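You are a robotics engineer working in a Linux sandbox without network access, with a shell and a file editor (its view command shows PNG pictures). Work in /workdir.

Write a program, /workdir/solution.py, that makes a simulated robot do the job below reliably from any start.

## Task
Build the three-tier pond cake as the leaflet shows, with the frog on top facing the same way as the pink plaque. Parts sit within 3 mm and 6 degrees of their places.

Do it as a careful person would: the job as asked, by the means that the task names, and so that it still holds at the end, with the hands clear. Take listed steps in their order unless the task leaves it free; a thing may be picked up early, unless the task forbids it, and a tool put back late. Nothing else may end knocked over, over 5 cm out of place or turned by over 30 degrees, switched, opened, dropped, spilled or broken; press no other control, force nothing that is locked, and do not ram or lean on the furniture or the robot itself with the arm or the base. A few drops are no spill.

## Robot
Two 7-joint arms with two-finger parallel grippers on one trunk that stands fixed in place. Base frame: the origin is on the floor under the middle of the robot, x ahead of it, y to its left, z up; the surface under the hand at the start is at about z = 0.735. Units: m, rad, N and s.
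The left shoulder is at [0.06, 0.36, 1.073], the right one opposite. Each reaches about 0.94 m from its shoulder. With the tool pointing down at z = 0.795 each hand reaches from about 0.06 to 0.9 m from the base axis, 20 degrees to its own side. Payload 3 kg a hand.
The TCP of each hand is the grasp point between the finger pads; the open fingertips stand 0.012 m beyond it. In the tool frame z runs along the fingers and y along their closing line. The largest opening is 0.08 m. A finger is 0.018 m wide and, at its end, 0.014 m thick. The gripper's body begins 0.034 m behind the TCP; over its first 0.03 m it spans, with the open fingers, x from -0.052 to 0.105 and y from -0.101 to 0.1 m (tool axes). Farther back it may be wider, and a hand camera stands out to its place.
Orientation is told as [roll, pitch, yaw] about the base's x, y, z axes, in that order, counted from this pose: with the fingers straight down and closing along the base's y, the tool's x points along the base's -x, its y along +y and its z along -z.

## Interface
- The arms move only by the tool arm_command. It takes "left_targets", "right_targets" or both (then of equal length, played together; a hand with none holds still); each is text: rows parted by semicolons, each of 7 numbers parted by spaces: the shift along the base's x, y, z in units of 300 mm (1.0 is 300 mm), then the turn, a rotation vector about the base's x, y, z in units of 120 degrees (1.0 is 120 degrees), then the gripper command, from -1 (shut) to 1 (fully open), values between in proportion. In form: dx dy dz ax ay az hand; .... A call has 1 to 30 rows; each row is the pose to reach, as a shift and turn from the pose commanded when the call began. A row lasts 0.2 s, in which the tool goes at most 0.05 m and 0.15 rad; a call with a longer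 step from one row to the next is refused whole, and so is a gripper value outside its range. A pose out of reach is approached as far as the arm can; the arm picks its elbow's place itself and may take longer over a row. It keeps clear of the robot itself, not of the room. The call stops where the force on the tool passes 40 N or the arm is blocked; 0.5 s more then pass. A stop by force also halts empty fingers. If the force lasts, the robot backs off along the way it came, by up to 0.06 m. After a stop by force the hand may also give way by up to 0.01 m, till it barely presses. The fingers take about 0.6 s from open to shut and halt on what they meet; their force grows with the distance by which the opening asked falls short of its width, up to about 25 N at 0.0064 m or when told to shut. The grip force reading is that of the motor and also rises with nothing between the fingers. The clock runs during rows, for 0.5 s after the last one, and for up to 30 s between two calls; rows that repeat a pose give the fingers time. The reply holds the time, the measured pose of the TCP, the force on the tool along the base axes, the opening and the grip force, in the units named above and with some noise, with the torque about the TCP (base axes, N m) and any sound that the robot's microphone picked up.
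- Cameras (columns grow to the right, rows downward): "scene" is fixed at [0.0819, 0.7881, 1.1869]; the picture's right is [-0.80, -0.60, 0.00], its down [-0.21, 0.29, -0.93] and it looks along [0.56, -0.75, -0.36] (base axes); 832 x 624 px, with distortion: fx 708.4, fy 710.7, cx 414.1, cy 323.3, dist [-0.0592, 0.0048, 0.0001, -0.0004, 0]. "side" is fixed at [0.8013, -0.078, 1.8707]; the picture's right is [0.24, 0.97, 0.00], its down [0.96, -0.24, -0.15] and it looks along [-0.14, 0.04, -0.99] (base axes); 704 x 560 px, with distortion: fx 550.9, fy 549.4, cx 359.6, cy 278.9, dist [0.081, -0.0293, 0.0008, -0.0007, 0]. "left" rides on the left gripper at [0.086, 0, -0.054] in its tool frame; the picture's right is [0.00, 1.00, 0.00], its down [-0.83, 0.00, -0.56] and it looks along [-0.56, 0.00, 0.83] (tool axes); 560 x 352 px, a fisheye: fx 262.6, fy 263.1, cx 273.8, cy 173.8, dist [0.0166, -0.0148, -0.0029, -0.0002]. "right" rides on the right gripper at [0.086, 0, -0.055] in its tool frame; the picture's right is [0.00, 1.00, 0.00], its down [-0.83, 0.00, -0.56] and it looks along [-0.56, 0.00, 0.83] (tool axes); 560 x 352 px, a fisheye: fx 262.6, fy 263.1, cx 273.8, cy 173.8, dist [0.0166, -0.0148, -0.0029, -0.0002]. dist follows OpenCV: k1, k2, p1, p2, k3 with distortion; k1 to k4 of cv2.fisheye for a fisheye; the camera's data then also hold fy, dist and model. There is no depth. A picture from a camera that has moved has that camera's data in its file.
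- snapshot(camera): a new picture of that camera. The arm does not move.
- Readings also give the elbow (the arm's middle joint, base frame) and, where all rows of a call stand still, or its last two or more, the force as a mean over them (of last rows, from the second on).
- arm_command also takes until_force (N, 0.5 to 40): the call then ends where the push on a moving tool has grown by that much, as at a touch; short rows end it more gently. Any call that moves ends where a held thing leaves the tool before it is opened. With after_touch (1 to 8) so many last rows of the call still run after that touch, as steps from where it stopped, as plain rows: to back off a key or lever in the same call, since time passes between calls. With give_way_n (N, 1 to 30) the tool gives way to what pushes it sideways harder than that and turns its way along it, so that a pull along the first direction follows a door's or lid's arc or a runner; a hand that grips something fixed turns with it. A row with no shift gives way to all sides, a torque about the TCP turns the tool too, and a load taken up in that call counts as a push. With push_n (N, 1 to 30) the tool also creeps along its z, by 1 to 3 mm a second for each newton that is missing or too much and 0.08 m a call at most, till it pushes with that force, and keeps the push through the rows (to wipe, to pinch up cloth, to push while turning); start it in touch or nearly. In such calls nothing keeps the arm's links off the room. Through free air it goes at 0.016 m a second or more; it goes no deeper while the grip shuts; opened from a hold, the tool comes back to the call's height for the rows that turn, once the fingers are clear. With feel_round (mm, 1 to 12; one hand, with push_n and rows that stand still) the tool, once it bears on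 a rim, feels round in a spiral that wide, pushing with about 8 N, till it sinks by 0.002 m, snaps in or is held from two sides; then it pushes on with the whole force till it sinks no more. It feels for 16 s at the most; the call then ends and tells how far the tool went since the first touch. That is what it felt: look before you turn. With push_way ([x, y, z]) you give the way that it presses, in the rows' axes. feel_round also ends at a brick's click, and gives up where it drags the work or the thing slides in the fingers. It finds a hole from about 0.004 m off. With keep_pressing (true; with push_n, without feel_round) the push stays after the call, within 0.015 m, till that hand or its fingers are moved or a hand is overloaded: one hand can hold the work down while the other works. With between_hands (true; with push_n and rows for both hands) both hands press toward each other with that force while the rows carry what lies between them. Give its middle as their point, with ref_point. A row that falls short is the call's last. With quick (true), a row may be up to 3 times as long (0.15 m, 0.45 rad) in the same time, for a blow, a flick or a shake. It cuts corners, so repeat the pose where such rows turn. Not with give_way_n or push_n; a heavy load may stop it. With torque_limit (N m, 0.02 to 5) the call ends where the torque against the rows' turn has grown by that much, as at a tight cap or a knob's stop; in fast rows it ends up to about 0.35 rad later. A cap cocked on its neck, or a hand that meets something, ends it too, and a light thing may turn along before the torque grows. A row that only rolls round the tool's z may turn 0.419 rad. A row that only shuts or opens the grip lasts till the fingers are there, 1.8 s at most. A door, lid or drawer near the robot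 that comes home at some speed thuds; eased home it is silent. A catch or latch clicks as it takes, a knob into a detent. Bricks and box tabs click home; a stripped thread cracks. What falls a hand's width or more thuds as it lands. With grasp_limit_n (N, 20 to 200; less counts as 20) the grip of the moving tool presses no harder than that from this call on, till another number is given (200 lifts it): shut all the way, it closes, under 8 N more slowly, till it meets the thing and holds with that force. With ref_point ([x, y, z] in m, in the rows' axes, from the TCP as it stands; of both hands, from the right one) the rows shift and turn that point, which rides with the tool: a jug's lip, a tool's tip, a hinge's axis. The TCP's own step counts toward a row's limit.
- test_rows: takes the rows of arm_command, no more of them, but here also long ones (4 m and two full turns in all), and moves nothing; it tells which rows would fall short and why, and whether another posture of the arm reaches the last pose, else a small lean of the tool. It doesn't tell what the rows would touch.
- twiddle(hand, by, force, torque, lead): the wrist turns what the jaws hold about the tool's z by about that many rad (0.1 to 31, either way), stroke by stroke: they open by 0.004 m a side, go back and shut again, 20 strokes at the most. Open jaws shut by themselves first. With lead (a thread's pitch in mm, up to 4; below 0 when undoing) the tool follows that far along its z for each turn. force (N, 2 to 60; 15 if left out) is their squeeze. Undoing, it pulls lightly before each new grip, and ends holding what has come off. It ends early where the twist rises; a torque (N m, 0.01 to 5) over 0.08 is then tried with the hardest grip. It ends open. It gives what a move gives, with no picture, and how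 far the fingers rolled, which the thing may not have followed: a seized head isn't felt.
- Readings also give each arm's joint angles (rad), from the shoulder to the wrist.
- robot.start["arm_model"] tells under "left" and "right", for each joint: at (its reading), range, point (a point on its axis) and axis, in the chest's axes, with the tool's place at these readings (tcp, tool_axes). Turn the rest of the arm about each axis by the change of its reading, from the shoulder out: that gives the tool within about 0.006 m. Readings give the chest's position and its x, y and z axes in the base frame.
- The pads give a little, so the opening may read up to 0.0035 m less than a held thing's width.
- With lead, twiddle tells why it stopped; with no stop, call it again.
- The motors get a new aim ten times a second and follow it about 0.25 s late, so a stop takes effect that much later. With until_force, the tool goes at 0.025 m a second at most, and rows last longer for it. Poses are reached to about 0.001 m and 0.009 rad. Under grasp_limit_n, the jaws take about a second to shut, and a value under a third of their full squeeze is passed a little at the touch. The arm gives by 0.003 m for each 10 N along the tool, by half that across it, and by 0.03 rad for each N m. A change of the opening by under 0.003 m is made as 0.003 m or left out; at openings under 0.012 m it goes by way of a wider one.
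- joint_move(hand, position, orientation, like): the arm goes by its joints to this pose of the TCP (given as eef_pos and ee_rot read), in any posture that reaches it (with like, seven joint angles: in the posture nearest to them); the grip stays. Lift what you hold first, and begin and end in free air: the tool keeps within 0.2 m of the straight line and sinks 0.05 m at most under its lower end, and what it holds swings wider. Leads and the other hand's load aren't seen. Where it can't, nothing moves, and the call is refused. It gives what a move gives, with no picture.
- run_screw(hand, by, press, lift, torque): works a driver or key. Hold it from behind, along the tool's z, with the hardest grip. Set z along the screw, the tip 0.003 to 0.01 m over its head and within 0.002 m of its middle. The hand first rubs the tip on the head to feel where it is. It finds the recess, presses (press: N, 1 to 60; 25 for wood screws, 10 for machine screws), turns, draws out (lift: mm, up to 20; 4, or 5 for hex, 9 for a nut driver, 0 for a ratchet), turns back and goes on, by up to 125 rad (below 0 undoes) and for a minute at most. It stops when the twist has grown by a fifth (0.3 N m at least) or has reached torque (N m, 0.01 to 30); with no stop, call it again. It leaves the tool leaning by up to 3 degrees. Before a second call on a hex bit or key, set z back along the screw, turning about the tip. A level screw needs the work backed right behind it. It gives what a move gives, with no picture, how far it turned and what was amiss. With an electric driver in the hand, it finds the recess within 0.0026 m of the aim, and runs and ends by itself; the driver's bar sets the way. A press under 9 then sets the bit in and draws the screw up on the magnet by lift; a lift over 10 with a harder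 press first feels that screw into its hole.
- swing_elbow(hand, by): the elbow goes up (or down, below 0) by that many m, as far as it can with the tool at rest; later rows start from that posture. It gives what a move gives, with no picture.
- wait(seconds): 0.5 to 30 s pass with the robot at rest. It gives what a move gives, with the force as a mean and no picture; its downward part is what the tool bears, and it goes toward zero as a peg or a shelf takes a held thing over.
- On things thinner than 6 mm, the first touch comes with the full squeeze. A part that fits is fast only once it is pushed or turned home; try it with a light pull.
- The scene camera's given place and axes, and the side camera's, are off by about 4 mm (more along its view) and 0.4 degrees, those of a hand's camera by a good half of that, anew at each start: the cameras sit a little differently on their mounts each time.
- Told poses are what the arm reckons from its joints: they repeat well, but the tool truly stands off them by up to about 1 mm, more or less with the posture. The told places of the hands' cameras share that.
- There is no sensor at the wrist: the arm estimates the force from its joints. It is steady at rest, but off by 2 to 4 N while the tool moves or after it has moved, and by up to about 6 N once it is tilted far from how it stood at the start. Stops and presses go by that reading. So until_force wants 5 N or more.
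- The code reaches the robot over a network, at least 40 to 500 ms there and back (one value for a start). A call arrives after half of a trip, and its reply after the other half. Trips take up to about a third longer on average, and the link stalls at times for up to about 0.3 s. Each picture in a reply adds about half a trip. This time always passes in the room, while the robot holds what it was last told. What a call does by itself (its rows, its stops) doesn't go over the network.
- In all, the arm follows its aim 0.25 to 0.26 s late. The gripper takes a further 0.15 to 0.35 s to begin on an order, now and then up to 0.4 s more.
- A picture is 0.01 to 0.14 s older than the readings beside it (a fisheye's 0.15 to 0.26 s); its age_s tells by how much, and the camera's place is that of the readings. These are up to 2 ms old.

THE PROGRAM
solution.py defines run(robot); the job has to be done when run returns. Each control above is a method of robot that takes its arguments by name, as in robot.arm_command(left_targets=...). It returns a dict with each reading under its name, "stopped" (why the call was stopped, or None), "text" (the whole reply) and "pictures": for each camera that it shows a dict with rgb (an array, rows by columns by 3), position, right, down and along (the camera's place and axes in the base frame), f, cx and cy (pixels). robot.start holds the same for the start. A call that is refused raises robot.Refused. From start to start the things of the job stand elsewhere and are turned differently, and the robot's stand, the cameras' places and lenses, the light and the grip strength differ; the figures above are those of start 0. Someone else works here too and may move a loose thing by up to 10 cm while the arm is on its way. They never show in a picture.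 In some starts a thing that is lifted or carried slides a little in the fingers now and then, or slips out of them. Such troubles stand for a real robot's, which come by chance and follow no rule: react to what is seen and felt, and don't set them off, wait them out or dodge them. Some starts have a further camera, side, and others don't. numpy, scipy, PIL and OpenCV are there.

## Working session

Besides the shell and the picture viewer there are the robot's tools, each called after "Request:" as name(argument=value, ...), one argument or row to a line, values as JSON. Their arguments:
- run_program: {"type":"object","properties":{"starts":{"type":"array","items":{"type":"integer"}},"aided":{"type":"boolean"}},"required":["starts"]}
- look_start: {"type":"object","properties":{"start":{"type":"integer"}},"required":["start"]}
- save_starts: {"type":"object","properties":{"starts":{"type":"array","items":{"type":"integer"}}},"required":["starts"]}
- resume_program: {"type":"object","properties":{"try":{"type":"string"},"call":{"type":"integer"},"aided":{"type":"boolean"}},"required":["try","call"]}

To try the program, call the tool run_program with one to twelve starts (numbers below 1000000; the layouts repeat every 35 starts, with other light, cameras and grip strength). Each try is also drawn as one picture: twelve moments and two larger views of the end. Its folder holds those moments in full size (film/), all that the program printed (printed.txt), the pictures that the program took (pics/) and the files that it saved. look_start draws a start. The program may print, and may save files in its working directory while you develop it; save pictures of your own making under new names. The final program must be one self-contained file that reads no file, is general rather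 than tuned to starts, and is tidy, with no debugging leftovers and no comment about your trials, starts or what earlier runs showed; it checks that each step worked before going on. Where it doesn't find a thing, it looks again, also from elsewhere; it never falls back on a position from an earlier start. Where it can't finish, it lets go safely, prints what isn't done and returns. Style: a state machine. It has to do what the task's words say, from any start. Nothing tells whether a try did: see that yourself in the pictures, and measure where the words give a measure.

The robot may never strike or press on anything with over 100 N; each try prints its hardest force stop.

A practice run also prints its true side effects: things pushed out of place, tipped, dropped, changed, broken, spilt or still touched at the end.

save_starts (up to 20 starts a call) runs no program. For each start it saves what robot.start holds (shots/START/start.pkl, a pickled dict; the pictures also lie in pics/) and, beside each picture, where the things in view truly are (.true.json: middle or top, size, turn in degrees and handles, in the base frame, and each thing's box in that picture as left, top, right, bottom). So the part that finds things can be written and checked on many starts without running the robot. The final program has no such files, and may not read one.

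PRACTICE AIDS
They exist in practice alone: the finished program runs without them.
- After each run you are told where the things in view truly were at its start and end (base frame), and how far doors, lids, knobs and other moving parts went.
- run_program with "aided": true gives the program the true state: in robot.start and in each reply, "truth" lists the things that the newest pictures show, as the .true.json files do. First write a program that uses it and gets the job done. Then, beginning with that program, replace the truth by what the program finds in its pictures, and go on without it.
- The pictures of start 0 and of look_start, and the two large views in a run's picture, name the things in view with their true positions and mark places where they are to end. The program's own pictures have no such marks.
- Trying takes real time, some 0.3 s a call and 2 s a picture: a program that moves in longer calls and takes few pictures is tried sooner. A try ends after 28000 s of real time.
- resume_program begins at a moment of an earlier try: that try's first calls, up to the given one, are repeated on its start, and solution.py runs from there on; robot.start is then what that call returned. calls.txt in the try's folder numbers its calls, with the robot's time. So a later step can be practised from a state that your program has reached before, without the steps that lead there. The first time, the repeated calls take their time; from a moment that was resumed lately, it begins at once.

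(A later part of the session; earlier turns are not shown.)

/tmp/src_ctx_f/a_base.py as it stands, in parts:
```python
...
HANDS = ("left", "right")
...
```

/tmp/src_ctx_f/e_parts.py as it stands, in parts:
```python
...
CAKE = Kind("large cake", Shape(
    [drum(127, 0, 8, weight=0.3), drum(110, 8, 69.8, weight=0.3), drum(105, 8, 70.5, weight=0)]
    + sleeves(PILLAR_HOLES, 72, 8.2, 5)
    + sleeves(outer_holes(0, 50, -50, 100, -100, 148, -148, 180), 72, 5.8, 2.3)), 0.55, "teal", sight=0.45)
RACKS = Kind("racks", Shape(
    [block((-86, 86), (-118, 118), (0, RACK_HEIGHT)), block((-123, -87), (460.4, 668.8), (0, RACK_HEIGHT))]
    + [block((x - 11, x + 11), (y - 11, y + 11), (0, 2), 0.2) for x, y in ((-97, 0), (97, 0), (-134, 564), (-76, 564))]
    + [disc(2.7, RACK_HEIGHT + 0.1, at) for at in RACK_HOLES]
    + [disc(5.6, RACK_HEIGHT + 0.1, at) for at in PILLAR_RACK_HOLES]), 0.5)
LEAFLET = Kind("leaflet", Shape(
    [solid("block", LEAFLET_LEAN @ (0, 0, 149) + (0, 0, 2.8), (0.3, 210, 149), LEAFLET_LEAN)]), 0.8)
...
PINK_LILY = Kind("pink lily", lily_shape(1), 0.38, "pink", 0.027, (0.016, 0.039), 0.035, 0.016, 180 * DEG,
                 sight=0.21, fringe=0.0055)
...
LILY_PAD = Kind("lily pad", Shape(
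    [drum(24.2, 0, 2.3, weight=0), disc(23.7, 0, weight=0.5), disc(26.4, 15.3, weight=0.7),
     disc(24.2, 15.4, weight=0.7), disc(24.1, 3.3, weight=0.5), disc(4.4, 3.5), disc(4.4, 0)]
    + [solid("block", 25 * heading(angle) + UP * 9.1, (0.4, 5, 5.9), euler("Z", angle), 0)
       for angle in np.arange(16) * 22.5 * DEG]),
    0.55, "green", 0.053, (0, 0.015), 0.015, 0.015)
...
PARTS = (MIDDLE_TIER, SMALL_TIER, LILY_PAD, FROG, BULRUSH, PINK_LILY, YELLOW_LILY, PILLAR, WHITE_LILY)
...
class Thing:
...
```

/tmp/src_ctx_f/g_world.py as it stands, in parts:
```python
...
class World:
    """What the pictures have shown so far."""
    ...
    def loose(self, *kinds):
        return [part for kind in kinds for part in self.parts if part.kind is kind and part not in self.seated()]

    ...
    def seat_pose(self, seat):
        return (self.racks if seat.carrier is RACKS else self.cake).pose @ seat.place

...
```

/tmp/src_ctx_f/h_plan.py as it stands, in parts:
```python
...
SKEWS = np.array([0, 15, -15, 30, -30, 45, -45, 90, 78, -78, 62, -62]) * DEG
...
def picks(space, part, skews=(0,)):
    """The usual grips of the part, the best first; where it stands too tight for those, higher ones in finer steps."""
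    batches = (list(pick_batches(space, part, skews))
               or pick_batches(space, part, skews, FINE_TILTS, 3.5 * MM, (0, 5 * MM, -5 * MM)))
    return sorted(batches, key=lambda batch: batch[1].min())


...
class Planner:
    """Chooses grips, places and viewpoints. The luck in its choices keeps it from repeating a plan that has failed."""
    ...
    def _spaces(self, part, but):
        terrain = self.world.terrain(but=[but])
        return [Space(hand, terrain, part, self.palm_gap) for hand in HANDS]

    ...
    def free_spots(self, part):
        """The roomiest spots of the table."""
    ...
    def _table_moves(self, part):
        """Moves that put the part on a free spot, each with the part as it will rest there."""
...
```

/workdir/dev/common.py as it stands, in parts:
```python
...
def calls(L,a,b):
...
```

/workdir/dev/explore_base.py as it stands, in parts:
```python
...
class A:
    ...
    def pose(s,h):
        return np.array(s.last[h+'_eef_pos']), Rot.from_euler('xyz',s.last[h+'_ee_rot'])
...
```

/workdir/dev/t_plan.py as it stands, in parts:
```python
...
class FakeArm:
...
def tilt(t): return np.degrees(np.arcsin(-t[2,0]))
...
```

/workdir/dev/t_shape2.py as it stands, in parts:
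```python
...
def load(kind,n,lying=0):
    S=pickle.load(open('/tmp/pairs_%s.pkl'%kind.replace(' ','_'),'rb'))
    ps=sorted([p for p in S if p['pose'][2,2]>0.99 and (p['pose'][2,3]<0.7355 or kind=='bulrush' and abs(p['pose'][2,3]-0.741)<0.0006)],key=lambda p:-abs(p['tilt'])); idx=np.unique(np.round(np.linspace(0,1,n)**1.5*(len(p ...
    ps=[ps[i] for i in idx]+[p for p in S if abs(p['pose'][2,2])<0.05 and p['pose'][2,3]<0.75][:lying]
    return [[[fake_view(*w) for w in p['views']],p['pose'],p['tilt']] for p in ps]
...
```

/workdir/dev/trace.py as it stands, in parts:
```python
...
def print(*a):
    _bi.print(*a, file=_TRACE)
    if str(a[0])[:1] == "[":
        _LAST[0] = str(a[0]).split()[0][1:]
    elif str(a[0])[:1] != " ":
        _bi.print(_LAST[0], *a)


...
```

View /workdir/runs/029_start519013/film.png

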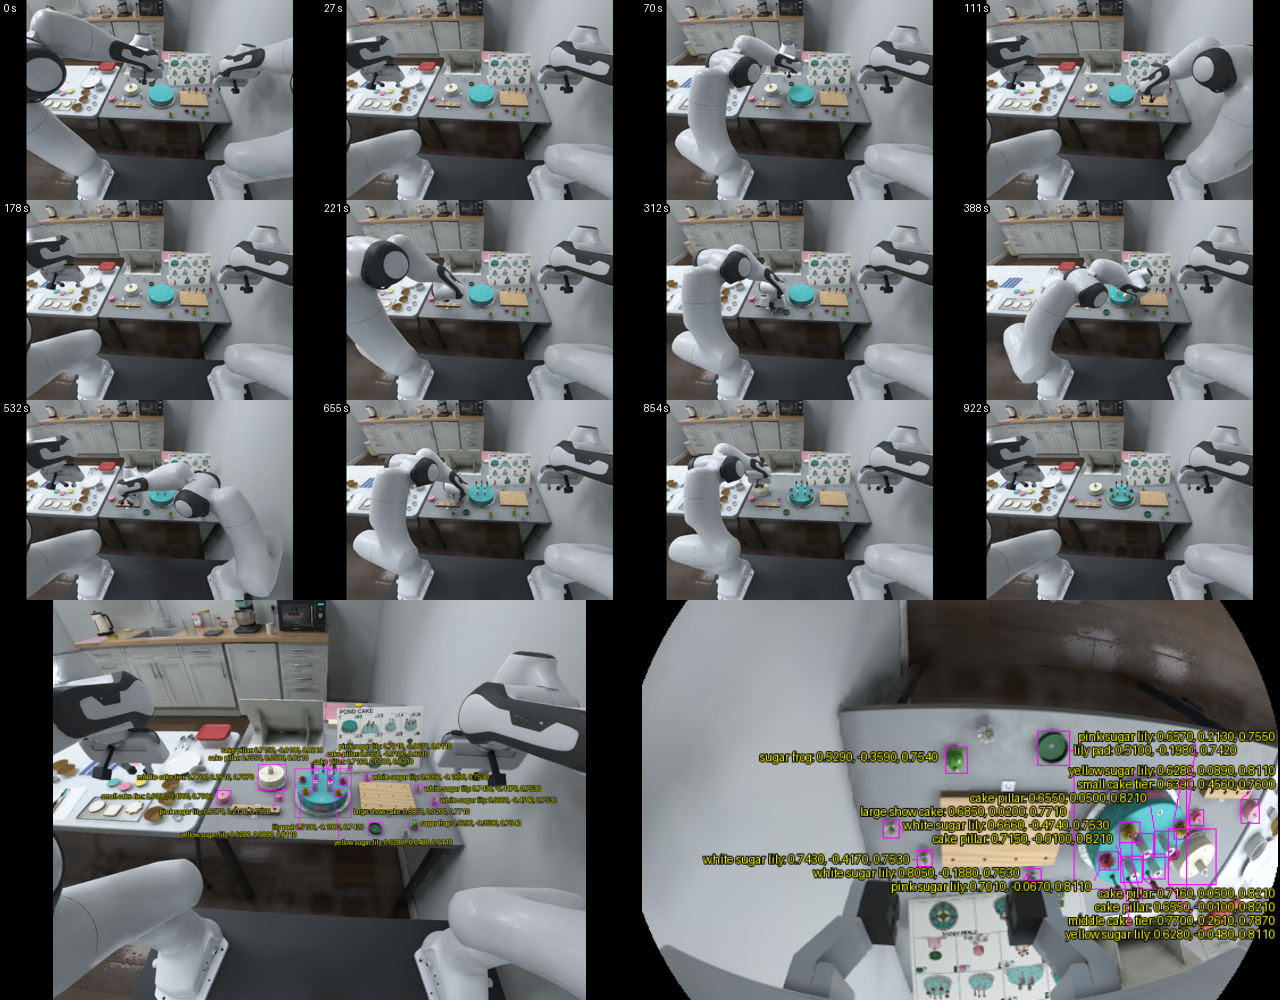

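```bash
cd /workdir; cat dev/t_plan.py; echo ------; cat dev/t_mc.py; ls runs/029_start519013 | head -30
```

```text
from layouts import *
cv2.setNumThreads(1)
class FakeArm:
    def __init__(s,h): s.hand=h; s.tool=PARKED[h]
    at=Arm.at
def tilt(t): return np.degrees(np.arcsin(-t[2,0]))
def scatter(W,kind,rng,lying):
    ter=W.terrain()
    while True:
        p=W.racks.pose[:3,3]+[rng.uniform(-0.2,0.12),rng.uniform(-0.22,0.3),0]
        if ter.top(p,0.035)<TABLE_Z+0.001 and np.hypot(*p[:2])<0.92:
            ways=list(resting_poses(kind,p)); w=ways[int(lying)]
            W.parts.append(Thing(kind,w[rng.integers(len(w))])); return
def sim(s,flip,verbose=False):
    W=true_world(s,flip); rng=np.random.default_rng(s+100*flip)
    for k in (PINK_LILY,WHITE_LILY):
        if W.missing(k): scatter(W,k,rng,rng.random()<0.4)
    arms={h:FakeArm(h) for h in HANDS}; notes=[]; t0=time.time(); tr=0; worst=0
    for n in range(40):
        open_=[x for x in W.seats if not x.part]
        if not open_: break
        seats=[x for x in open_ if x.step==open_[0].step]
        m=Planner(W,arms,rng).next_move(seats)
        if not m:
            notes.append(f'NOPLAN step {seats[0].step} '+str([(np.round((p.middle-W.cake.pose[:3,3])[:2]*1000),round(p.pose[2,2]),np.round(p.pose[:2,2],1)) for k in {x.kind for x in seats} for p in W.loose(k)])+str([np.round(x.place[:2,3]*1000) for x in seats])); pickle.dump(([(t.kind.name,t.pose) for t in W.things()],[(x.part and W.parts.index(x.part)) for x in W.seats]),open(f'/tmp/stuck{s}.pkl','wb')); break
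        part=m.part; grip=np.linalg.inv(m.pick)@part.pose; arm=arms[m.hand]; o=arms[OTHER[m.hand]]
        t1=time.time()
        try:
            if not o.at(PARKED[o.hand],0.01,0.1): Space(o.hand,W.terrain()).route(o.tool,PARKED[o.hand],0.05,np.zeros((0,3))); o.tool=PARKED[o.hand]
            _,a=Space(m.hand,W.terrain()).route(arm.tool,shifted(m.pick,UP*HOVER),m.opening,np.zeros((0,3)))
            lo,b=Space(m.hand,W.terrain(but=[part])).route(m.pick,shifted(m.place,UP*HOVER),m.opening,apply(grip,part.kind.shape.hull)); verbose and print('   lift',round((lo[2,3]-m.pick[2,3])*1000),np.round((links_at(m.hand,b).tool[:,:3,3]-m.pick[:3,3])*1000).tolist())
            if len(a)>2 or len(b)>3: notes.append(f'via{len(a)}{len(b)}')
        except Trouble as e: notes.append(f'NOROUTE {part.kind.name}'); pickle.dump(([(t.kind.name,t.pose) for t in W.things()],W.things().index(part),m.hand,m.pick,m.place,m.opening,arm.tool,o.tool),open('/tmp/noroute.pkl','wb'))
        tr+=time.time()-t1
        arm.tool=shifted(m.place,UP*HOVER)
        line=f'{part.kind.name} ax{part.pose[2,2]:.0f} {m.hand[0]} t{tilt(m.pick):.0f}/{tilt(m.place):.0f} c{m.cost:.1f}'+(' TABLE' if not m.seat else '' if m.seat.step else ' RACK')
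        if verbose: print(line,np.round(part.middle*1000),np.round(m.place[:3,3]*1000))
        if not m.seat or m.cost>2.5 or not part.upright: notes.append(line)
        part.pose=m.place@grip
        if m.seat: m.seat.part=part
        else: part.pose=at_rest(part).pose; part.set_downs+=1
    print(s,flip,f'{n} moves {time.time()-t0:.0f}s (routes {tr:.0f})','; '.join(notes)[:int(os.environ.get('N',420))],flush=True)
def main():
    a=sys.argv[1:]
    for s in [int(x) for x in a[1:]]: sim(s,int(a[0]),len(a)==2)
def stuck(s):
    T,S=pickle.load(open(f'/tmp/stuck{s}.pkl','rb')); K={k.name:k for k in PARTS+(CAKE,RACKS,LEAFLET)}
    T=[Thing(K[n],p) for n,p in T]; W=World(*T[:3]); W.parts=T[3:]
    for x,i in zip(W.seats,S): x.part=None if i is None else W.parts[i]
    o=[x for x in W.seats if not x.part]; seats=[x for x in o if x.step==o[0].step]
    return W,seats,[p for k in {x.kind for x in seats} for p in W.loose(k)]
def why(W,part,hands=HANDS):
    for h in hands:
        sp=Space(h,W.terrain(but=[part]),part); out={}
        def rate(tools,opening,watched=None):
            a,f=angles_for(h,tools); arm=sp._arm_clear(a)
            fi=sp.others.under(apply(tools,fingers(opening)),0.002,0.0012); cu=sp.terrain.under(apply(tools,CUFF),0.014,0.008); pa=sp.terrain.under(apply(tools,PALM),0.006,0.003)
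            r,f2=angles_for(h,shifted(tools,UP*0.12)); f2&=abs(r-a).max(1)<0.9
            ch=np.select([~f,~fi,~pa,~cu,~arm,~f2],list('-FPCAU'),'o')
            out.setdefault(round(tilt(tools[0])),[]).append(''.join(ch)); return np.full(len(tools),np.inf)
        sp.rate=rate; list(picks(sp,part,SKEWS))
        out=[f'{t:4d} '+('' if part.lying else ' ').join(o) for t,o in out.items()]
        if any(set(o[5:])-set('- ') for o in out): print(h); print('\n'.join(out))
def picture(W,part):
    ter=W.terrain(); h=ter.spread[0]; im=cv2.applyColorMap(np.clip((h-TABLE_Z)*1800,0,255).astype(np.uint8),cv2.COLORMAP_JET)[...,::-1].copy()
    c=((part.middle[:2]-MAP_CORNER)/CELL).astype(int); cv2.circle(im,(int(c[1]),int(c[0])),16,(255,255,255),1)
    return im[50:500,50:700][::-1,::-1]
if __name__=='__main__': main()
------
from t_plan import *
def case(k):
    rng=np.random.default_rng(k); s=int(rng.integers(35)); W=true_world(s)
    kind,step=[(PINK_LILY,4),(WHITE_LILY,6),(PINK_LILY,4),(PILLAR,2),(BULRUSH,3),(WHITE_LILY,6)][k%6]
    for x in W.seats:
        if x.step<step or x.step==step and rng.random()<0.4 and sum(y.kind is kind and not y.part for y in W.seats)>1:
            p=next(iter(W.loose(x.kind)),None)
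            if p: p.pose=W.seat_pose(x); x.part=p
    for p in W.loose(kind)[:1]: W.parts.remove(p)
    ter=W.terrain(); fl=W.floor()
    while True:
        a=rng.uniform(0,2*np.pi); r=0.11+rng.exponential(0.06); pt=W.cake.pose[:3,3]+r*heading(a); pt[2]=TABLE_Z
        if not W.over_table(pt[None],0.02)[0]: continue
        if r<0.125: pt[2]+=0.008
        w=list(resting_poses(kind,pt))[1]; p=Thing(kind,w[rng.integers(len(w))]); pts=apply(p.pose,kind.shape.hull)
        if (np.maximum(pts[:,2],pt[2])>ter.top(pts)-0.001).all(): break
    W.parts.append(p); return s,W,p,r,a
def can(W,p):
    arms={h:FakeArm(h) for h in HANDS}
    return any(Planner(W,arms,np.random.default_rng(0),0,g).aside(p) for g in (PALM_GAP,LEAST_PALM_GAP))
if __name__=='__main__':
    bad=[]
    for k in range(int(sys.argv[1]),int(sys.argv[2])):
        s,W,p,r,a=case(k)
        if not can(W,p): bad.append(k); print(k,s,p.kind.name,round(r*1000),round(np.degrees(wrap(a))),'axis',round(np.degrees(wrap(bearing_of(p.pose[:3,2])-a))),np.round(p.middle[:2],2),flush=True)
    print(len(bad),bad)
calls.txt
film
film.png
log.pkl
pics
printed.txt
solution.py
trace.txt
world_132.pkl
world_27.pkl
```

```bash
cd /workdir; cat src/e_parts.py | sed -n 1,178p; sed -n 1,215p src/g_world.py
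```

```text
# ---------------------------------------------------------------- the parts

# Shapes and places are given in millimetres, with z from the foot and x to the front.

def sleeves(places, height, outer, inner, weights=(1, 0.5)):
    return [mark for at in places
            for mark in (disc(outer, height, at, weights[0]), disc(inner, height - 1, at, weights[1]))]


def egg_pair(x, y, z, half):
    return [solid("egg", (x, side * y, z), half) for side in (1, -1)]


def lily_shape(scale):
    rings = (10, 0, 11, 3.5, 31), (8, 0, 8, 5.8, 54), (6, 17, 4.4, 7.4, 72)
    petals = [solid("egg", (*(radius * scale * heading(angle))[:2], 25.7 + height * scale),
                    (8.9 * scale, 3.6 * scale, 1.1), euler("ZY", angle, -rise * DEG))
              for count, first, radius, height, rise in rings
              for angle in (first + np.arange(count) * 360 / count) * DEG]
    base, heart = 12.8 * scale, solid("egg", (0, 0, 32), np.array([3.2, 3.2, 2.3]) * scale)
    return Shape([drum(2.2, 0, 16), drum(base - 2.2, 16, 18, weight=0), disc(base - 2.2, 16, weight=0.5),
                  drum(base, 18.4, 25.6, weight=0.7), heart] + petals)


def outer_holes(*angles):
    return 89 * heading(np.array(angles) * DEG)[:, :2]


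PILLAR_HOLES = ring_of(4, 43, 45 * DEG)
TIER_HOLES = ring_of(4, 42.7)
RACK_HOLES = grid([-64, 0, 64], [-96, -32, 32, 96]).reshape(-1, 2)
PILLAR_RACK_HOLES = grid([-105], 480.6 + 56 * np.arange(4)).reshape(-1, 2)
RACK_HEIGHT = 21
LEAFLET_LEAN = euler("Y", 30 * DEG)


@dataclass(eq=False)
class Kind:
    """A kind of thing. The lengths are in metres."""
    name: str
    shape: Shape
    least: float             # the quality of a fit from which it counts as seen
    colour: str = ""
    width: float = 0.0       # of its body, where it is gripped
    body: tuple = (0, 0)     # from where to where along its axis it is that wide
    grip: float = 0.0        # the TCP's place on its axis
    pin: float = 0.0         # how far it sinks into its seat
    repeat: float = 0.0      # the turn about its axis after which it looks the same; 0 where it is round
    keyed: bool = False      # whether its turn matters at its seat
    topples: bool = True
    sight: float = 0.36      # the distance up to which a picture tells how it lies
    fringe: float = 0.0      # how far soft tips stand out from its body

    @property
    def footprint(self):
        """The radius that it takes up on the table, however it rests."""
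        return self.shape.ball[1] if self.topples else np.hypot(*self.shape.hull[:, :2].T).max()


CAKE = Kind("large cake", Shape(
    [drum(127, 0, 8, weight=0.3), drum(110, 8, 69.8, weight=0.3), drum(105, 8, 70.5, weight=0)]
    + sleeves(PILLAR_HOLES, 72, 8.2, 5)
    + sleeves(outer_holes(0, 50, -50, 100, -100, 148, -148, 180), 72, 5.8, 2.3)), 0.55, "teal", sight=0.45)
RACKS = Kind("racks", Shape(
    [block((-86, 86), (-118, 118), (0, RACK_HEIGHT)), block((-123, -87), (460.4, 668.8), (0, RACK_HEIGHT))]
    + [block((x - 11, x + 11), (y - 11, y + 11), (0, 2), 0.2) for x, y in ((-97, 0), (97, 0), (-134, 564), (-76, 564))]
    + [disc(2.7, RACK_HEIGHT + 0.1, at) for at in RACK_HOLES]
    + [disc(5.6, RACK_HEIGHT + 0.1, at) for at in PILLAR_RACK_HOLES]), 0.5)
LEAFLET = Kind("leaflet", Shape(
    [solid("block", LEAFLET_LEAN @ (0, 0, 149) + (0, 0, 2.8), (0.3, 210, 149), LEAFLET_LEAN)]), 0.8)

PILLAR = Kind("pillar", Shape(
    [drum(5, 0, 15.9, weight=1.5), drum(10.7, 15.9, 18.9, weight=0.6), drum(9.3, 18.9, 58, weight=0.6),
     drum(10.5, 58, 61), disc(5.8, 61.1)]),
    0.5, "white", 0.020, (0.016, 0.06), 0.045, 0.016)
BULRUSH = Kind("bulrush", Shape(
    [drum(2.2, 0, 16.8, weight=0.5), drum(6, 16.8, 17.4), drum(2, 17.4, 47.6), drum(6.3, 47.6, 74.5),
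     drum(2.8, 43.6, 78.3, weight=0.5)]),
    0.5, "brown", 0.013, (0.043, 0.077), 0.062, 0.015)
PINK_LILY = Kind("pink lily", lily_shape(1), 0.38, "pink", 0.027, (0.016, 0.039), 0.035, 0.016, 180 * DEG,
                 sight=0.21, fringe=0.0055)
YELLOW_LILY = replace(PINK_LILY, name="yellow lily", colour="yellow")
WHITE_LILY = Kind("white lily", lily_shape(0.81), 0.27, "white", 0.022, (0.016, 0.037), 0.035, 0.016, 180 * DEG,
                  sight=0.19, fringe=0.0043)
MIDDLE_TIER = Kind("middle tier", Shape(
    [drum(66.6, 10.5, 13.6, weight=0), disc(66.8, 13.8, weight=0.5), drum(58.8, 13.4, 20, weight=0),
     drum(59.4, 20, 55, weight=0.5), drum(11.2, 56.7, 90.5), drum(3.8, 90.5, 105.4)]
    + [drum(4.2, 0, 10.5, at, 0) for at in PILLAR_HOLES] + sleeves(TIER_HOLES, 56.8, 5.5, 2.6, (0.2, 2))),
    0.4, "white", 0.022, (0.055, 0.089), 0.080, 0.010, 90 * DEG, keyed=True, topples=False)
SMALL_TIER = Kind("small tier", Shape(
    [drum(28.6, 0, 2.5, weight=0.15), drum(27, 1, 34.2), drum(27.5, 33.3, 34.9, weight=0), disc(25.9, 34.9),
     drum(3.9, 35.9, 49.2), disc(2.6, 51.2, weight=0.5)]),
    0.42, "pink", 0.055, (0, 0.036), 0.025, 0.015)
LILY_PAD = Kind("lily pad", Shape(
    [drum(24.2, 0, 2.3, weight=0), disc(23.7, 0, weight=0.5), disc(26.4, 15.3, weight=0.7),
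     disc(24.2, 15.4, weight=0.7), disc(24.1, 3.3, weight=0.5), disc(4.4, 3.5), disc(4.4, 0)]
    + [solid("block", 25 * heading(angle) + UP * 9.1, (0.4, 5, 5.9), euler("Z", angle), 0)
       for angle in np.arange(16) * 22.5 * DEG]),
    0.55, "green", 0.053, (0, 0.015), 0.015, 0.015)
FROG = Kind("frog", Shape(
    [solid("egg", (-0.3, 0, 10.9), (13.4, 14.3, 12.5)), solid("egg", (3.6, 0, 26.7), (11.8, 13.4, 7.7)),
     solid("egg", (11.5, 0, 11.1), (1.4, 8.5, 8.4))]
    + egg_pair(-1.6, 13.7, 7.1, (9.4, 4.5, 7)) + egg_pair(13.6, 11.3, 1.9, (4.5, 3.3, 2.8))
    + egg_pair(4.4, 7.5, 35.1, [4.8] * 3) + egg_pair(6.3, 7.5, 35.6, [4] * 3) + egg_pair(8.9, 7.5, 35.5, [1.8] * 3)),
    0.38, "green", 0.031, (0, 0.039), 0.030, 0.012, 360 * DEG, keyed=True)
PARTS = (MIDDLE_TIER, SMALL_TIER, LILY_PAD, FROG, BULRUSH, PINK_LILY, YELLOW_LILY, PILLAR, WHITE_LILY)

# The level tops on which a part may come to lie: their radius and height.
TOPS = {CAKE: (104, 70), MIDDLE_TIER: (55, 55), SMALL_TIER: (24, 35.5), LILY_PAD: (23, 3)}

# The leaflet: the step, the part, what it is set on, its places on the cake and the height of its foot.
STEPS = (
    (2, PILLAR, CAKE, PILLAR_HOLES, 56),
    (3, BULRUSH, CAKE, outer_holes(148, 180, -148), 57),
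    (4, PINK_LILY, CAKE, outer_holes(0, 100, -100), 56),
    (4, YELLOW_LILY, CAKE, outer_holes(50, -50), 56),
    (5, MIDDLE_TIER, CAKE, [(0, 0)], 106.5),
    (6, WHITE_LILY, MIDDLE_TIER, TIER_HOLES, 146.5),
    (7, SMALL_TIER, MIDDLE_TIER, [(0, 0)], 196.5),
    (8, LILY_PAD, SMALL_TIER, [(0, 0)], 232.5),
    (9, FROG, LILY_PAD, [(0, 0)], 235.5),
)


@dataclass(eq=False)
class Thing:
    kind: Kind
    pose: np.ndarray
    set_downs: int = 0       # how often it has been put back on the table

    @property
    def middle(self):
        """The middle of its body."""
        return self.pose[:3, 3] + self.pose[:3, 2] * np.mean(self.kind.body)

    @property
    def upright(self):
        return self.pose[2, 2] > 0.98

    @property
    def lying(self):
        """Whether its axis is so far off the vertical that the jaws must close square to it."""
        return abs(self.pose[2, 2]) <= 0.98

    @property
    def propped(self):
        """Whether it leans on something."""
        return 0.06 < abs(self.pose[2, 2]) < 0.998

    @property
    def upside_down(self):
        return self.pose[2, 2] < -0.7

    def hides(self, eye, points):
        """Which of the points lie behind it, seen from the eye."""
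        local = apply(np.linalg.inv(self.pose), np.vstack([eye, points]))
        eye, points = local[0], local[1:]
        middle, radius = self.kind.shape.ball
        hidden = np.linalg.norm(np.cross(unit(points - eye), middle - eye), axis=1) < radius
        if hidden.any():
            hidden[hidden] = self.kind.shape.hides(eye, points[hidden])
        return hidden


@dataclass(eq=False)
class Seat:
    """A place on the cake, and the part that has been seen to sit there."""
    step: int
    kind: Kind
    carrier: Kind
    place: np.ndarray
    part: Thing = None


# ---------------------------------------------------------------- what stands where

CELL = 2 * MM
MAP_CORNER, MAP_SIZE = np.array([0.1, -0.8]), (560, 800)

# The table's top and the furniture round it, as seen from the racks, which are screwed to the table.
TABLE_X, TABLE_Y = (-0.235, 0.335), (-0.28, 0.77)
WALL_HEIGHT, SHELF_HEIGHT, TROLLEY_HEIGHT = 3.0, 0.29, 0.1
SEATED_SHIFT, SEATED_TURN = 2.8 * MM, 4 * DEG


class Terrain:
    """How high things stand over each spot."""

    def __init__(self, heights, things=()):
        self.spread = {0: heights.copy()}
        for thing in things:
            points = apply(thing.pose, thing.kind.shape.skin)
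            np.maximum.at(self.spread[0], self._cells(points), points[:, 2].astype(np.float32))

    @staticmethod
    def _cells(points):
        return tuple(np.clip(((points[..., k] - MAP_CORNER[k]) / CELL).astype(int), 0, MAP_SIZE[k] - 1) for k in (0, 1))

    def with_things(self, things):
        return Terrain(self.spread[0], things)

    def top(self, points, radius=CELL):
        """The greatest height within the radius of each point."""
        steps = int(np.ceil(radius / CELL))
        if steps not in self.spread:
            squares = int(np.ceil(steps * 0.41))
            wider = cv2.dilate(self.spread[0], None, iterations=squares)
            self.spread[steps] = cv2.dilate(wider, cv2.getStructuringElement(cv2.MORPH_CROSS, (3, 3)),
                                            iterations=steps - squares)
        return self.spread[steps][self._cells(points)]

    def under(self, points, radius, height):
        """For each set of points, whether all within the radius lies at least this far under them."""
        return (points[..., 2] - self.top(points, radius) > height).all(-1)

    @cached_property
    def low(self):
        """The terrain without the wall."""
        return Terrain(np.where(self.spread[0] < WALL_HEIGHT, self.spread[0], np.float32(TABLE_Z)))


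def map_points(stride=1):
    x, y = ((np.arange(0, size, stride) + 0.5) * CELL + corner for size, corner in zip(MAP_SIZE, MAP_CORNER))
    return grid(x, y, [TABLE_Z])[:, :, 0]


def peaks(heat, points, apart, least):
    """The points at the heat's peaks, the highest first."""
    heat = heat.copy()
    while heat.max() > least:
        point = points.reshape(-1, 3)[heat.argmax()]
        heat[np.linalg.norm(points[..., :2] - point[:2], axis=-1) < apart] = 0
        yield point


def resting_freedoms(thing, spread=3 * MM):
    """How a thing at rest may differ from its pose."""
    if thing.propped:
        return slides([spread] * 3) + pivots([4 * DEG] * 3, thing.middle)
    turns = [pivot(axis, thing.middle, 8 * DEG) for axis in (UP, thing.pose[:3, 2])[:1 + thing.lying]]
    return slides([spread, spread, 0.02 * MM]) + turns


def spins(kind, step):
    """Turns of a part about its axis, to either side, that cover all its looks."""
    count = max(round(kind.repeat / step), 1)
    return (np.arange(count) - count // 2) * kind.repeat / count


def resting_poses(kind, point, leans=None):
    """For each lean of a part (if none are given: on a level surface), its poses with its middle over this point."""
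    middle = np.mean(kind.body)
    rims = [(0, 0)] + [(kind.width / 2, end) for end in kind.body] + [(kind.footprint, kind.pin)] * (not kind.topples)
    for lean in leans or ((0, 90, 180) if kind.topples else (0,)):
        height = max(radius * np.sin(lean * DEG) + (middle - z) * np.cos(lean * DEG) for radius, z in rims)
        yaws = np.arange(0, 360, 15) if lean % 180 else [0]
        turns = spins(kind, (15 if len(yaws) == 1 else 45 if kind.keyed else 90) * DEG)
        axes = [euler("ZYZ", yaw * DEG, lean * DEG, spin) for yaw in yaws for spin in turns]
        yield [frame(point + UP * height - a[:, 2] * middle, a) for a in axes]


def propped_poses(views, kind, point):
    """The likeliest poses near this point for a part that leans on something."""
    leans = [lean for lean in range(15, 180 if kind.topples else 120, 15) if lean != 90]
    poses, reach = [pose for way in resting_poses(kind, point, leans) for pose in way], 0.012 + 0.8 * kind.footprint
    for _, pose in search(views, kind.shape, poses, square(reach, reach / 14), 3.0)[:10]:
        for step, blur in ((5, 2.0), (2, 1.2)):
            middle, ticks = Thing(kind, pose).middle, np.arange(-3, 4) * step * reach / 150
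            tips = square(2 * step * DEG, step * DEG, pose[:3, :2].T)
            tipped = [frame(middle, turn(tip)) @ frame(-middle) @ pose for tip in tips]
            pose = search(views, kind.shape, tipped, grid(ticks, ticks, ticks).reshape(-1, 3), blur)[0][1]
        yield pose


def at_rest(part):
    """The part as it comes to rest on the table when it is let go just over it."""
    poses = [pose for way in resting_poses(part.kind, np.r_[part.middle[:2], TABLE_Z]) for pose in way]
    return Thing(part.kind, max(poses, key=lambda pose: (pose[:3, :3] * part.pose[:3, :3]).sum(0) @ (1, 1, 50)))


def alike(part, other, shift, angle):
    """Whether two poses of a part agree as far as gripping and seating it goes."""
    columns = [0, 2] if part.kind.keyed else [2]
    return (np.linalg.norm(part.middle - other.middle) < shift
            and (part.pose[:3, columns] * other.pose[:3, columns]).sum(0).min() > np.cos(angle))


def best_spin(views, kind, pose, shifts):
    """The pose turned about its own axis, and shifted, to where it fits best."""
    for turns in [spins(kind, 5 * DEG), np.arange(-4, 5) * DEG] if kind.keyed else [spins(kind, 9 * DEG)]:
        pose = search(views, kind.shape, spun(pose, turns), shifts, 1.0, not kind.keyed)[0][1]
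    return pose


def best_bearing(views, part, shifts):
    """A lying part's pose, swung and shifted to where it fits best. Only its pin tells a pillar's ends apart."""
    ends = [part.pose, part.pose @ frame(UP * sum(part.kind.body), euler("X", np.pi))][:1 + (part.kind is PILLAR)]
    poses = [standing(*part.middle, swing * DEG) @ frame(-part.middle) @ end
             for end in ends for swing in (0, -3, 3, -6, 6)]
    return fullest(views, part.kind.shape, poses, shifts, 1.0)


def in_sight(view, points, cover):
    seen = view.shows(points)
    for thing in cover:
        seen &= ~thing.hides(view.eye, points)
    return seen


def colour_share(view, part, cover):
    """How much of what the view shows of a part has its colour; where it is dazzlingly bright, that can't be told."""
    points = apply(part.pose, part.kind.shape.hull)
    pixels = view.project(points[in_sight(view, points, cover)])
    found = view.sample(view.colour(part.kind.colour), pixels)
    return found.sum() / (np.maximum(found, view.sample(view.rgb, pixels).max(1) < 250).sum() + 1e-6)


def find_fixture(views, kind, around, yaws, reach):
    """A large thing whose foot is within this reach of a point; None where the views don't show it."""
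    poses = [standing(*(around + shift)[:2], TABLE_Z, yaw) for shift in square(reach, 0.05) for yaw in yaws]
    matches = []
    for _, pose in search(views, kind.shape, poses, square(0.025, 0.004), 2.0, rough=False)[:3]:
        pose = refine(views, kind.shape, pose, resting_freedoms(Thing(kind, pose), 0.005), reaches=(5, 4, 3, 2, 1.5, 1))
        matches.append(judge(views, kind.shape, pose, blur=2.0))
    best = max(matches, key=lambda match: match.quality)
    return Thing(kind, best.pose) if best.quality > kind.least / 2 else None


def find_cake(views):
    """The large cake, as far as views from afar tell how it stands."""
    points = map_points(4) + UP * 0.07
    teal = sum(view.sample(view.colour(CAKE.colour), view.project(points)) for view in views)
    teal = ndimage.uniform_filter(teal, 19)
    return find_fixture(views, CAKE, points.reshape(-1, 3)[teal.argmax()], np.arange(0, 360, 15) * DEG, 0)


def turn_cake(views, pose):
    """The cake's pose by the pattern of its holes, which tells where its front with the plaque is."""
    def fits(yaw):
        return [search([view], CAKE.shape, [standing(*pose[:3, 3], yaw)], square(0.014, 0.002), 1.5, rough=False)[0]
                for view in views]

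    best = max((fits(yaw) for yaw in np.arange(0, 360, 4) * DEG), key=lambda found: sum(score for score, _ in found))
    return np.median([found for _, found in best], 0)


def find_in_hand(view, part, firm, cover):
    """Where a held part is: as it was taken (sure in the firm direction), else slid, swung, or hanging by its very end.

    The farther a pose is from the first, the more of the picture it has to explain.
    """
    kind, tcp, axes = part.kind, view.tool[:3, 3], view.tool[:3, :3]

    def twisted(pose, reach):
        turns = np.arange(-10, 11) * (1 if kind.keyed else 2) * DEG if kind.repeat else [0.0]
        return fullest([view], kind.shape, spun(pose, turns), square(reach, 1 * MM, axes.T[::2]), 1.0)

    stiff = pivots([0.3 * DEG, 0.6 * DEG, 0.3 * DEG], tcp, axes) + [pivot(part.pose[:3, 2], part.middle, 4 * DEG)]
    snug = slides([0.7 * MM, 0.7 * MM, 0.1 * MM], np.c_[np.cross(axes[:, 1], firm), axes[:, 1], firm]) + stiff
    slid = slides([3 * MM, 0.7 * MM, 3 * MM], axes) + stiff
    swings, taken = pivots([4 * DEG] * 2, tcp, axes), frame(part.pose[:3, 3], twisted(part.pose, 8 * MM)[:3, :3])
    best, most = None, -np.inf
    for rolls, leans, sags, reach, freedoms, doubt in (
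            ([0], [0], [0], 0, snug, 1),
            ([0], [0], range(-6, 37, 6), 0.012, slid, 1.1),
            ([0], range(-2, 3), [0], 0.012, slid + swings[1:], 1.13),
            ([0], range(-6, 7), [0], 0.012, slid + swings[1:], 1.3),
            (range(-3, 4), range(-6, 7), range(0, 33, 8), 0.006, slid + swings, 1.4)):
        if len(rolls) > 1 and best.quality > 1.15 * kind.least:
            break
        poses = [motion(swings, amounts) @ taken @ frame(-UP * sag * MM)
                 for *amounts, sag in itertools.product(rolls, leans, sags)]
        pose = fullest([view], kind.shape, poses, square(reach, 1 * MM, axes.T[::2]), 1.2)
        pose = refine([view], kind.shape, twisted(pose, 0), freedoms, cover)
        explained = Trace(view, kind.shape, pose, cover).agreement(SHARP)[0] / doubt
        if explained > most:
            best, most = judge([view], kind.shape, pose, cover), explained
    return best


class World:
    """What the pictures have shown so far."""

    def __init__(self, cake, racks, leaflet):
        self.cake, self.racks, self.leaflet = cake, racks, leaflet
        self.parts = []
        self.seats = [Seat(step, kind, carrier, standing(x * MM, y * MM, foot * MM))
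```

```bash
cd /workdir; export OPENBLAS_NUM_THREADS=1; cat dev/layouts.py | head -60; cat > dev/t_flip.py <<'EOF'
from t_plan import *
K={k.name:k for k in PARTS+(CAKE,RACKS,LEAFLET)}
def world519():
    T,_=pickle.load(open('/workdir/runs/029_start519013/world_132.pkl','rb'))
    T=[Thing(K[n],p) for n,p in T]; W=World(*T[:3]); W.parts=T[3:]
    return W
if __name__=='__main__':
    W=world519()
    for p in W.parts: print(p.kind.name,np.round(p.middle*1000),round(p.pose[2,2],2))
    for x in W.seats:
        if x.step<4:
            p=next(iter(W.loose(x.kind))); p.pose=W.seat_pose(x); x.part=p
    pad=W.loose(LILY_PAD)[0]; pad.pose[:2,3]=0.5098,0.132
    for p in W.loose(PINK_LILY):
        if p.lying: p.pose[:2,3]=0.508,0.21
    u=[p for p in W.loose(PINK_LILY) if p.upside_down][0]
    arms={h:FakeArm(h) for h in HANDS}
    for xy in (u.pose[:2,3].copy(),(0.5215,-0.1546),(0.657,0.2125)):
        u.pose[:2,3]=xy; P=Planner(W,arms,np.random.default_rng(0))
        print(xy,'spots',np.round(np.array(P.free_spots(u))[:,:2]*1000).tolist())
        for sp in P._spaces(u,u):
            print(sp.hand,[(round(tilt(t[0])),int(np.isfinite(c).sum())) for t,c,o in picks(sp,u,SKEWS)])
        import collections
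        print(collections.Counter((m.hand,round(tilt(m.pick)),round(tilt(m.place)),round(r.pose[2,2])) for m,r in P._table_moves(u)))
EOF
PYTHONPATH=$PYTHONPATH:dev python dev/t_flip.py
```

```text
from common import *
from cam import truth as load_truth
NAME={'cake pillar':PILLAR,'lily pad':LILY_PAD,'middle cake tier':MIDDLE_TIER,'pink sugar lily':PINK_LILY,'small cake tier':SMALL_TIER,'sugar frog':FROG,'white sugar lily':WHITE_LILY,'yellow sugar lily':YELLOW_LILY}
def true_thing(t,flip=False):
    kind=NAME[t['name']]; h=t['size'][2]
    R=euler('ZY',(t['yaw']+90+180*flip)*DEG,t['tilt']*DEG) if t['tilt']>5 else euler('Z',(t['yaw']-90)*DEG)
    return Thing(kind,frame(np.array(t['centre'])-R[:,2]*h/2,R))
def guessed_world(s,flip=False):
    T=load_truth(s); c=[t for t in T if 'large' in t['name']][0]
    cake=Thing(CAKE,standing(*c['centre'][:2],TABLE_Z,(c['yaw']-90)*DEG))
    r,l=pickle.load(open(f'/tmp/fix{s}.pkl','rb'))
    W=World(cake,Thing(RACKS,r),Thing(LEAFLET,l))
    W.parts=[true_thing(t,flip) for t in T if t['name'] in NAME]
    W.parts+=[Thing(BULRUSH,r@standing(0.064,y,0.006)) for y in(-0.096,-0.032,0.032)]
    return W
def seen_world(s):
    """the first complete survey of this layout in the newest run that has one"""
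    for d in sorted(glob.glob('/workdir/runs/*_start*'),reverse=True):
        if int(d.split('start')[1])%35!=s: continue
        for f in sorted(glob.glob(d+'/world_*.pkl'),key=lambda f:int(f.split('_')[-1][:-4])):
            T=[Thing(KINDS[n],p) for n,p in pickle.load(open(f,'rb'))[0]]
            if len(T)==23:
                W=World(*T[:3]); W.parts=T[3:]
                if '016_' in d:
                    P=[p for p in W.parts if p.kind is PILLAR]
                    if s==14: P[2].pose=standing(0.453,-0.071,TABLE_Z)
                    if s==16: P[3].pose=standing(0.519,0.163,TABLE_Z); W.parts[-1].pose=standing(0.609,-0.541,TABLE_Z)
                    if s==26: W.parts[2].pose=standing(*W.parts[2].pose[:2,3],TABLE_Z)
                return W
def true_world(s,flip=False): return seen_world(s) or guessed_world(s,flip)
middle tier [755. 302. 807.] 1.0
small tier [638. 456. 753.] 1.0
lily pad [871. 125. 743.] 1.0
frog [ 528. -360.  755.] 1.0
bulrush [ 749. -233.  801.] 1.0
bulrush [ 749. -361.  801.] 1.0
bulrush [ 748. -297.  801.] 1.0
pink lily [ 803. -447.  762.] 1.0
pink lily [ 542. -195.  749.] -0.0
yellow lily [489. -62. 762.] 1.0
yellow lily [ 521. -248.  763.] 1.0
pillar [673. 197. 773.] 1.0
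pillar [926. 374. 773.] 1.0
pillar [930. 206. 773.] 1.0
pillar [644. 358. 745.] -0.0
white lily [ 804. -189.  761.] 1.0
white lily [ 666. -474.  761.] 1.0
white lily [ 480. -311.  761.] 1.0
white lily [ 743. -418.  762.] 1.0
pink lily [ 801. -380.  746.] -1.0
[ 0.80094145 -0.37982877] spots [[521.0, -155.0], [557.0, -459.0], [661.0, 209.0], [501.0, 357.0], [861.0, 169.0], [501.0, 453.0], [525.0, 249.0], [545.0, -303.0], [909.0, 229.0], [865.0, 433.0]]
left []
right [(0, 6), (-12, 7), (12, 4), (-24, 1)]
Counter({('right', 0, 0, -1): 21, ('right', -12, -12, -1): 13, ('right', -24, -24, -1): 12, ('right', 12, 12, -1): 8})
(0.5215, -0.1546) spots [[521.0, -155.0], [557.0, -459.0], [661.0, 209.0], [501.0, 357.0], [861.0, 169.0], [501.0, 453.0], [525.0, 249.0], [545.0, -303.0], [909.0, 229.0], [865.0, 433.0]]
left [(0, 21), (-12, 21), (12, 18), (-24, 10), (-36, 2), (22, 2)]
right [(-12, 16), (-24, 14), (12, 9), (0, 21), (-36, 4), (-44, 2)]
Counter({('left', 0, 0, -1): 32, ('left', -12, -12, -1): 27, ('right', 0, 0, -1): 21, ('left', -24, -24, -1): 21, ('left', 12, 12, -1): 18, ('right', -12, -12, -1): 13, ('right', -24, -24, -1): 12, ('left', 22, 22, -1): 10, ('left', -36, -36, -1): 9, ('right', 12, 12, -1): 8, ('right', -36, -36, -1): 7, ('right', -44, -44, -1): 3})
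(0.657, 0.2125) spots [[521.0, -155.0], [557.0, -459.0], [661.0, 209.0], [501.0, 357.0], [861.0, 169.0], [501.0, 453.0], [525.0, 249.0], [545.0, -303.0], [909.0, 229.0], [865.0, 433.0]]
left [(0, 2), (-12, 4)]
right [(-12, 1)]
Counter({('left', 0, 0, -1): 32, ('left', -12, -12, -1): 27, ('right', -12, -12, -1): 13})
```

```bash
cd /workdir; export OPENBLAS_NUM_THREADS=1; cat dev/t_pics.py; for d in runs/*_start*; do s=${d##*start}; if [ $((s%35)) -eq 33 ] && [ -f $d/trace.txt ]; then echo $d; grep 'approach pink' $d/trace.txt | head -4 | cut -c1-130; fi; done; ls runs/029_start519013/pics | head -50 | tr '\n' ' '; grep 'identify.*pink lily' runs/029_start519013/trace.txt | cut -c1-150 | head -20
```

```text
import cv2,glob,numpy as np,sys
def tiles(run,a,b,scale=0.5):
    T={int(l.split()[0]):float(l.split()[1]) for l in open(f'/workdir/runs/{run}/calls.txt')}
    out=[]
    for f in sorted(glob.glob(f'/workdir/runs/{run}/pics/*.png')):
        n=int(f.split('/')[-1].split('_')[0])
        if n and a<=T.get(n,-1)<=b:
            im=cv2.resize(cv2.imread(f),None,fx=scale,fy=scale,interpolation=cv2.INTER_AREA); cv2.putText(im,f'{run[9:]} #{n} {T[n]:.0f}s',(3,14),0,0.45,(0,0,255),1); out.append(im)
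    return out
A=sys.argv[1:]; ims=[]
for k in range(0,len(A),3): ims+=tiles(A[k],float(A[k+1]),float(A[k+2]),0.45)
ims+=[ims[0]*0]*(-len(ims)%6)
cv2.imwrite('/workdir/pics/tmp.png',np.vstack([np.hstack(ims[i:i+6]) for i in range(0,len(ims),6)])); print(len(ims))
runs/017_start33
[379 t740 cpu75] approach pink lily right cost 2.7 [568.8, -201.0, 748.6] ax [-0.98, 0.22, -0.0] yaw 77 tilt -12/-12 -> None
[393 t774 cpu77] approach pink lily left cost 1.5 [498.3, 263.0, 748.5] ax [0.26, -0.97, 0.0] yaw -165 tilt -24/66 -> [-15.0, -87.
[416 t816 cpu81] approach pink lily right cost 1.3 [803.4, -447.2, 735.0] ax [0.0, 0.0, 1.0] yaw 55 tilt -36/-36 -> [-15.0, 87.0]
[468 t908 cpu87] approach pink lily right cost 0.0 [808.3, -309.2, 735.0] ax [0.0, 0.0, 1.0] yaw 116 tilt -0/-0 -> [88.0, 0.0]
runs/023_start103
[289 t544 cpu54] approach pink lily right cost 2.7 [568.9, -197.8, 748.5] ax [-0.99, 0.15, 0.0] yaw 81 tilt -12/-12 -> None
[304 t575 cpu56] approach pink lily left cost 1.6 [507.7, 214.1, 748.5] ax [-0.26, 0.97, 0.0] yaw 15 tilt -36/54 -> [-15.0, -87.0]
[309 t586 cpu58] approach pink lily left cost 1.4 [505.3, 210.7, 748.5] ax [-0.3, 0.95, 0.0] yaw -162 tilt -36/54 -> [-15.0, -87.0
[330 t622 cpu61] approach pink lily right cost 1.3 [803.4, -446.2, 735.0] ax [0.0, 0.0, 1.0] yaw 55 tilt -36/-36 -> [-15.0, 87.0]
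runs/023_start138
[266 t446 cpu51] approach pink lily right cost 2.7 [569.3, -198.9, 748.5] ax [-0.99, 0.17, -0.0] yaw 80 tilt -12/-12 -> None
[280 t472 cpu53] approach pink lily left cost 1.8 [517.7, -181.1, 748.5] ax [0.26, 0.97, 0.0] yaw -15 tilt -24/66 -> [-15.0, -87.0
[306 t517 cpu56] approach pink lily right cost 1.3 [803.2, -447.2, 735.0] ax [0.0, 0.0, 1.0] yaw -125 tilt -36/-36 -> [-15.0, 87.0
[355 t593 cpu62] approach pink lily right cost 0.0 [808.2, -309.6, 735.0] ax [0.0, 0.0, 1.0] yaw -65 tilt -0/-0 -> [88.0, 0.0]
runs/029_start519013
[309 t511 cpu92] approach pink lily right cost 2.7 [569.5, -199.3, 748.5] ax [-0.99, 0.17, -0.0] yaw 80 tilt -12/-12 -> None
[324 t538 cpu96] approach pink lily right cost 1.3 [800.9, -379.8, 774.0] ax [0.0, 0.0, -1.0] yaw 51 tilt -0/-0 -> None
[338 t564 cpu100] approach pink lily right cost 3.2 [521.5, -154.6, 774.0] ax [0.0, 0.0, -1.0] yaw 105 tilt -12/-12 -> None
[352 t591 cpu105] approach pink lily left cost 0.8 [657.0, 212.5, 774.0] ax [0.0, 0.0, -1.0] yaw -105 tilt -0/-0 -> None
000_left.json 000_left.png 000_right.json 000_right.png 000_scene.json 000_scene.png 000_side.json 000_side.png 003_left.json 003_left.png 007_right.json 007_right.png 012_left.json 012_left.png 016_left.json 016_left.png 019_left.json 019_left.png 024_right.json 024_right.png 028_right.json 028_right.png 032_right.json 032_right.png 036_right.json 036_right.png 039_right.json 039_right.png 043_right.json 043_right.png 046_right.json 046_right.png 050_right.json 050_right.png 055_left.json 055_left.png 058_left.json 058_left.png 062_left.json 062_left.png 067_right.json 067_right.png 072_right.json 072_right.png 077_right.json 077_right.png 082_right.json 082_right.png 087_right.json 087_right.png     identify pink lily at [801.0, -443.0, 735.0] from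 147 v[55] q 0.60 [802.5, -446.9, 735.0] ax [0.0, 0.0, 1.0] yaw -125
    identify pink lily at [541.0, -191.0, 735.0] from 153 v[59] q 0.62 [569.5, -199.3, 748.5] ax [-0.99, 0.17, -0.0] yaw 80
    identify pink lily at [805.0, -311.0, 735.0] from 153 v[63] q 0.00 
    identify pink lily at [809.0, -467.0, 735.0] from 174 v[67] q 0.00 
    identify pink lily at [797.0, -287.0, 735.0] from 148 v[63] q 0.00 
    identify pink lily at [829.0, -319.0, 735.0] from 161 v[63] q 0.00 
    identify pink lily at [769.0, -283.0, 756.0] from 153 v[71] q 0.00 
    identify pink lily at [533.0, -167.0, 735.0] from 152 v[59] q 0.00 
    identify pink lily at [829.0, -451.0, 735.0] from 163 v[55] q 0.00 
    identify pink lily at [781.0, -459.0, 735.0] from 152 v[55] q 0.00 
    identify pink lily at [813.0, -339.0, 735.0] from 163 v[63] q 0.11 [794.6, -346.0, 735.0] ax [0.0, 0.0, 1.0] yaw -161
    identify pink lily at [825.0, -291.0, 735.0] from 155 v[63] q 0.00 
    identify pink lily at [769.0, -243.0, 756.0] from 170 v[71] q 0.00 
    identify pink lily at [793.0, -419.0, 735.0] from 132 v[55] q 0.00 
    identify pink lily at [797.0, -359.0, 735.0] from 168 v[63] q 0.31 [807.5, -341.6, 748.5] ax [-0.1, -0.99, -0.0] yaw -6
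    identify pink lily at [805.0, -369.0, 735.0] from 175 v[63] q 0.28 [814.3, -344.7, 748.5] ax [-0.51, -0.86, 0.0] yaw 149
    identify pink lily at [805.0, -369.0, 735.0] from 153 v[131] q 0.70 [800.9, -379.8, 774.0] ax [0.0, 0.0, -1.0] yaw 51
    identify pink lily at [542.0, -195.0, 735.0] from 150 v[313] q 0.56 [569.5, -199.0, 748.5] ax [-0.99, 0.17, -0.0] yaw 80
    identify pink lily at [801.0, -380.0, 735.0] from 142 v[329] q 0.71 [800.7, -379.7, 774.0] ax [0.0, 0.0, -1.0] yaw 159
    identify pink lily at [521.0, -155.0, 735.0] from 150 v[342] q 0.60 [522.2, -154.4, 774.0] ax [0.0, 0.0, -1.0] yaw -139
```

```bash
cd /workdir; export OPENBLAS_NUM_THREADS=1; python - <<'EOF'
import cv2,glob,json,numpy as np
d='/workdir/runs/029_start519013/pics/'
T={int(l.split()[0]):float(l.split()[1]) for l in open(d+'../calls.txt')}
out=[]
for f in sorted(glob.glob(d+'*.png'))[:36]:
    if 'scene' in f or 'side' in f: continue
    j=json.load(open(f[:-4]+'.json')); im=cv2.imread(f)
    p=np.array([0.805,-0.345,0.755])-np.array(j['position']); c=np.array([p@np.array(j[k]) for k in('right','down','along')])
    th=np.arctan2(np.hypot(c[0],c[1]),c[2]); u=np.array([j['cx'],j['cy']])+j['f']*th*c[:2]/np.hypot(c[0],c[1])
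    if not(10<u[0]<550 and 10<u[1]<342) or np.linalg.norm(p)>0.62: continue
    s=np.linalg.norm(p)/0.19
    M=np.array([[s,0,125-s*u[0]],[0,s,125-s*u[1]]]); a=cv2.warpAffine(im,M,(250,250),flags=cv2.INTER_CUBIC)
    n=int(f.split('/')[-1][:3]); cv2.putText(a,f'{f.split("/")[-1][:-4]} {T.get(n,0):.0f}s',(3,14),0,0.5,(0,0,255),1); out.append(a)
out+=[out[0]*0]*(-len(out)%6)
cv2.imwrite('/workdir/pics/tmp.png',np.vstack([np.hstack(out[i:i+6]) for i in range(0,len(out),6)]))
EOF
```

```text
(no output)
```

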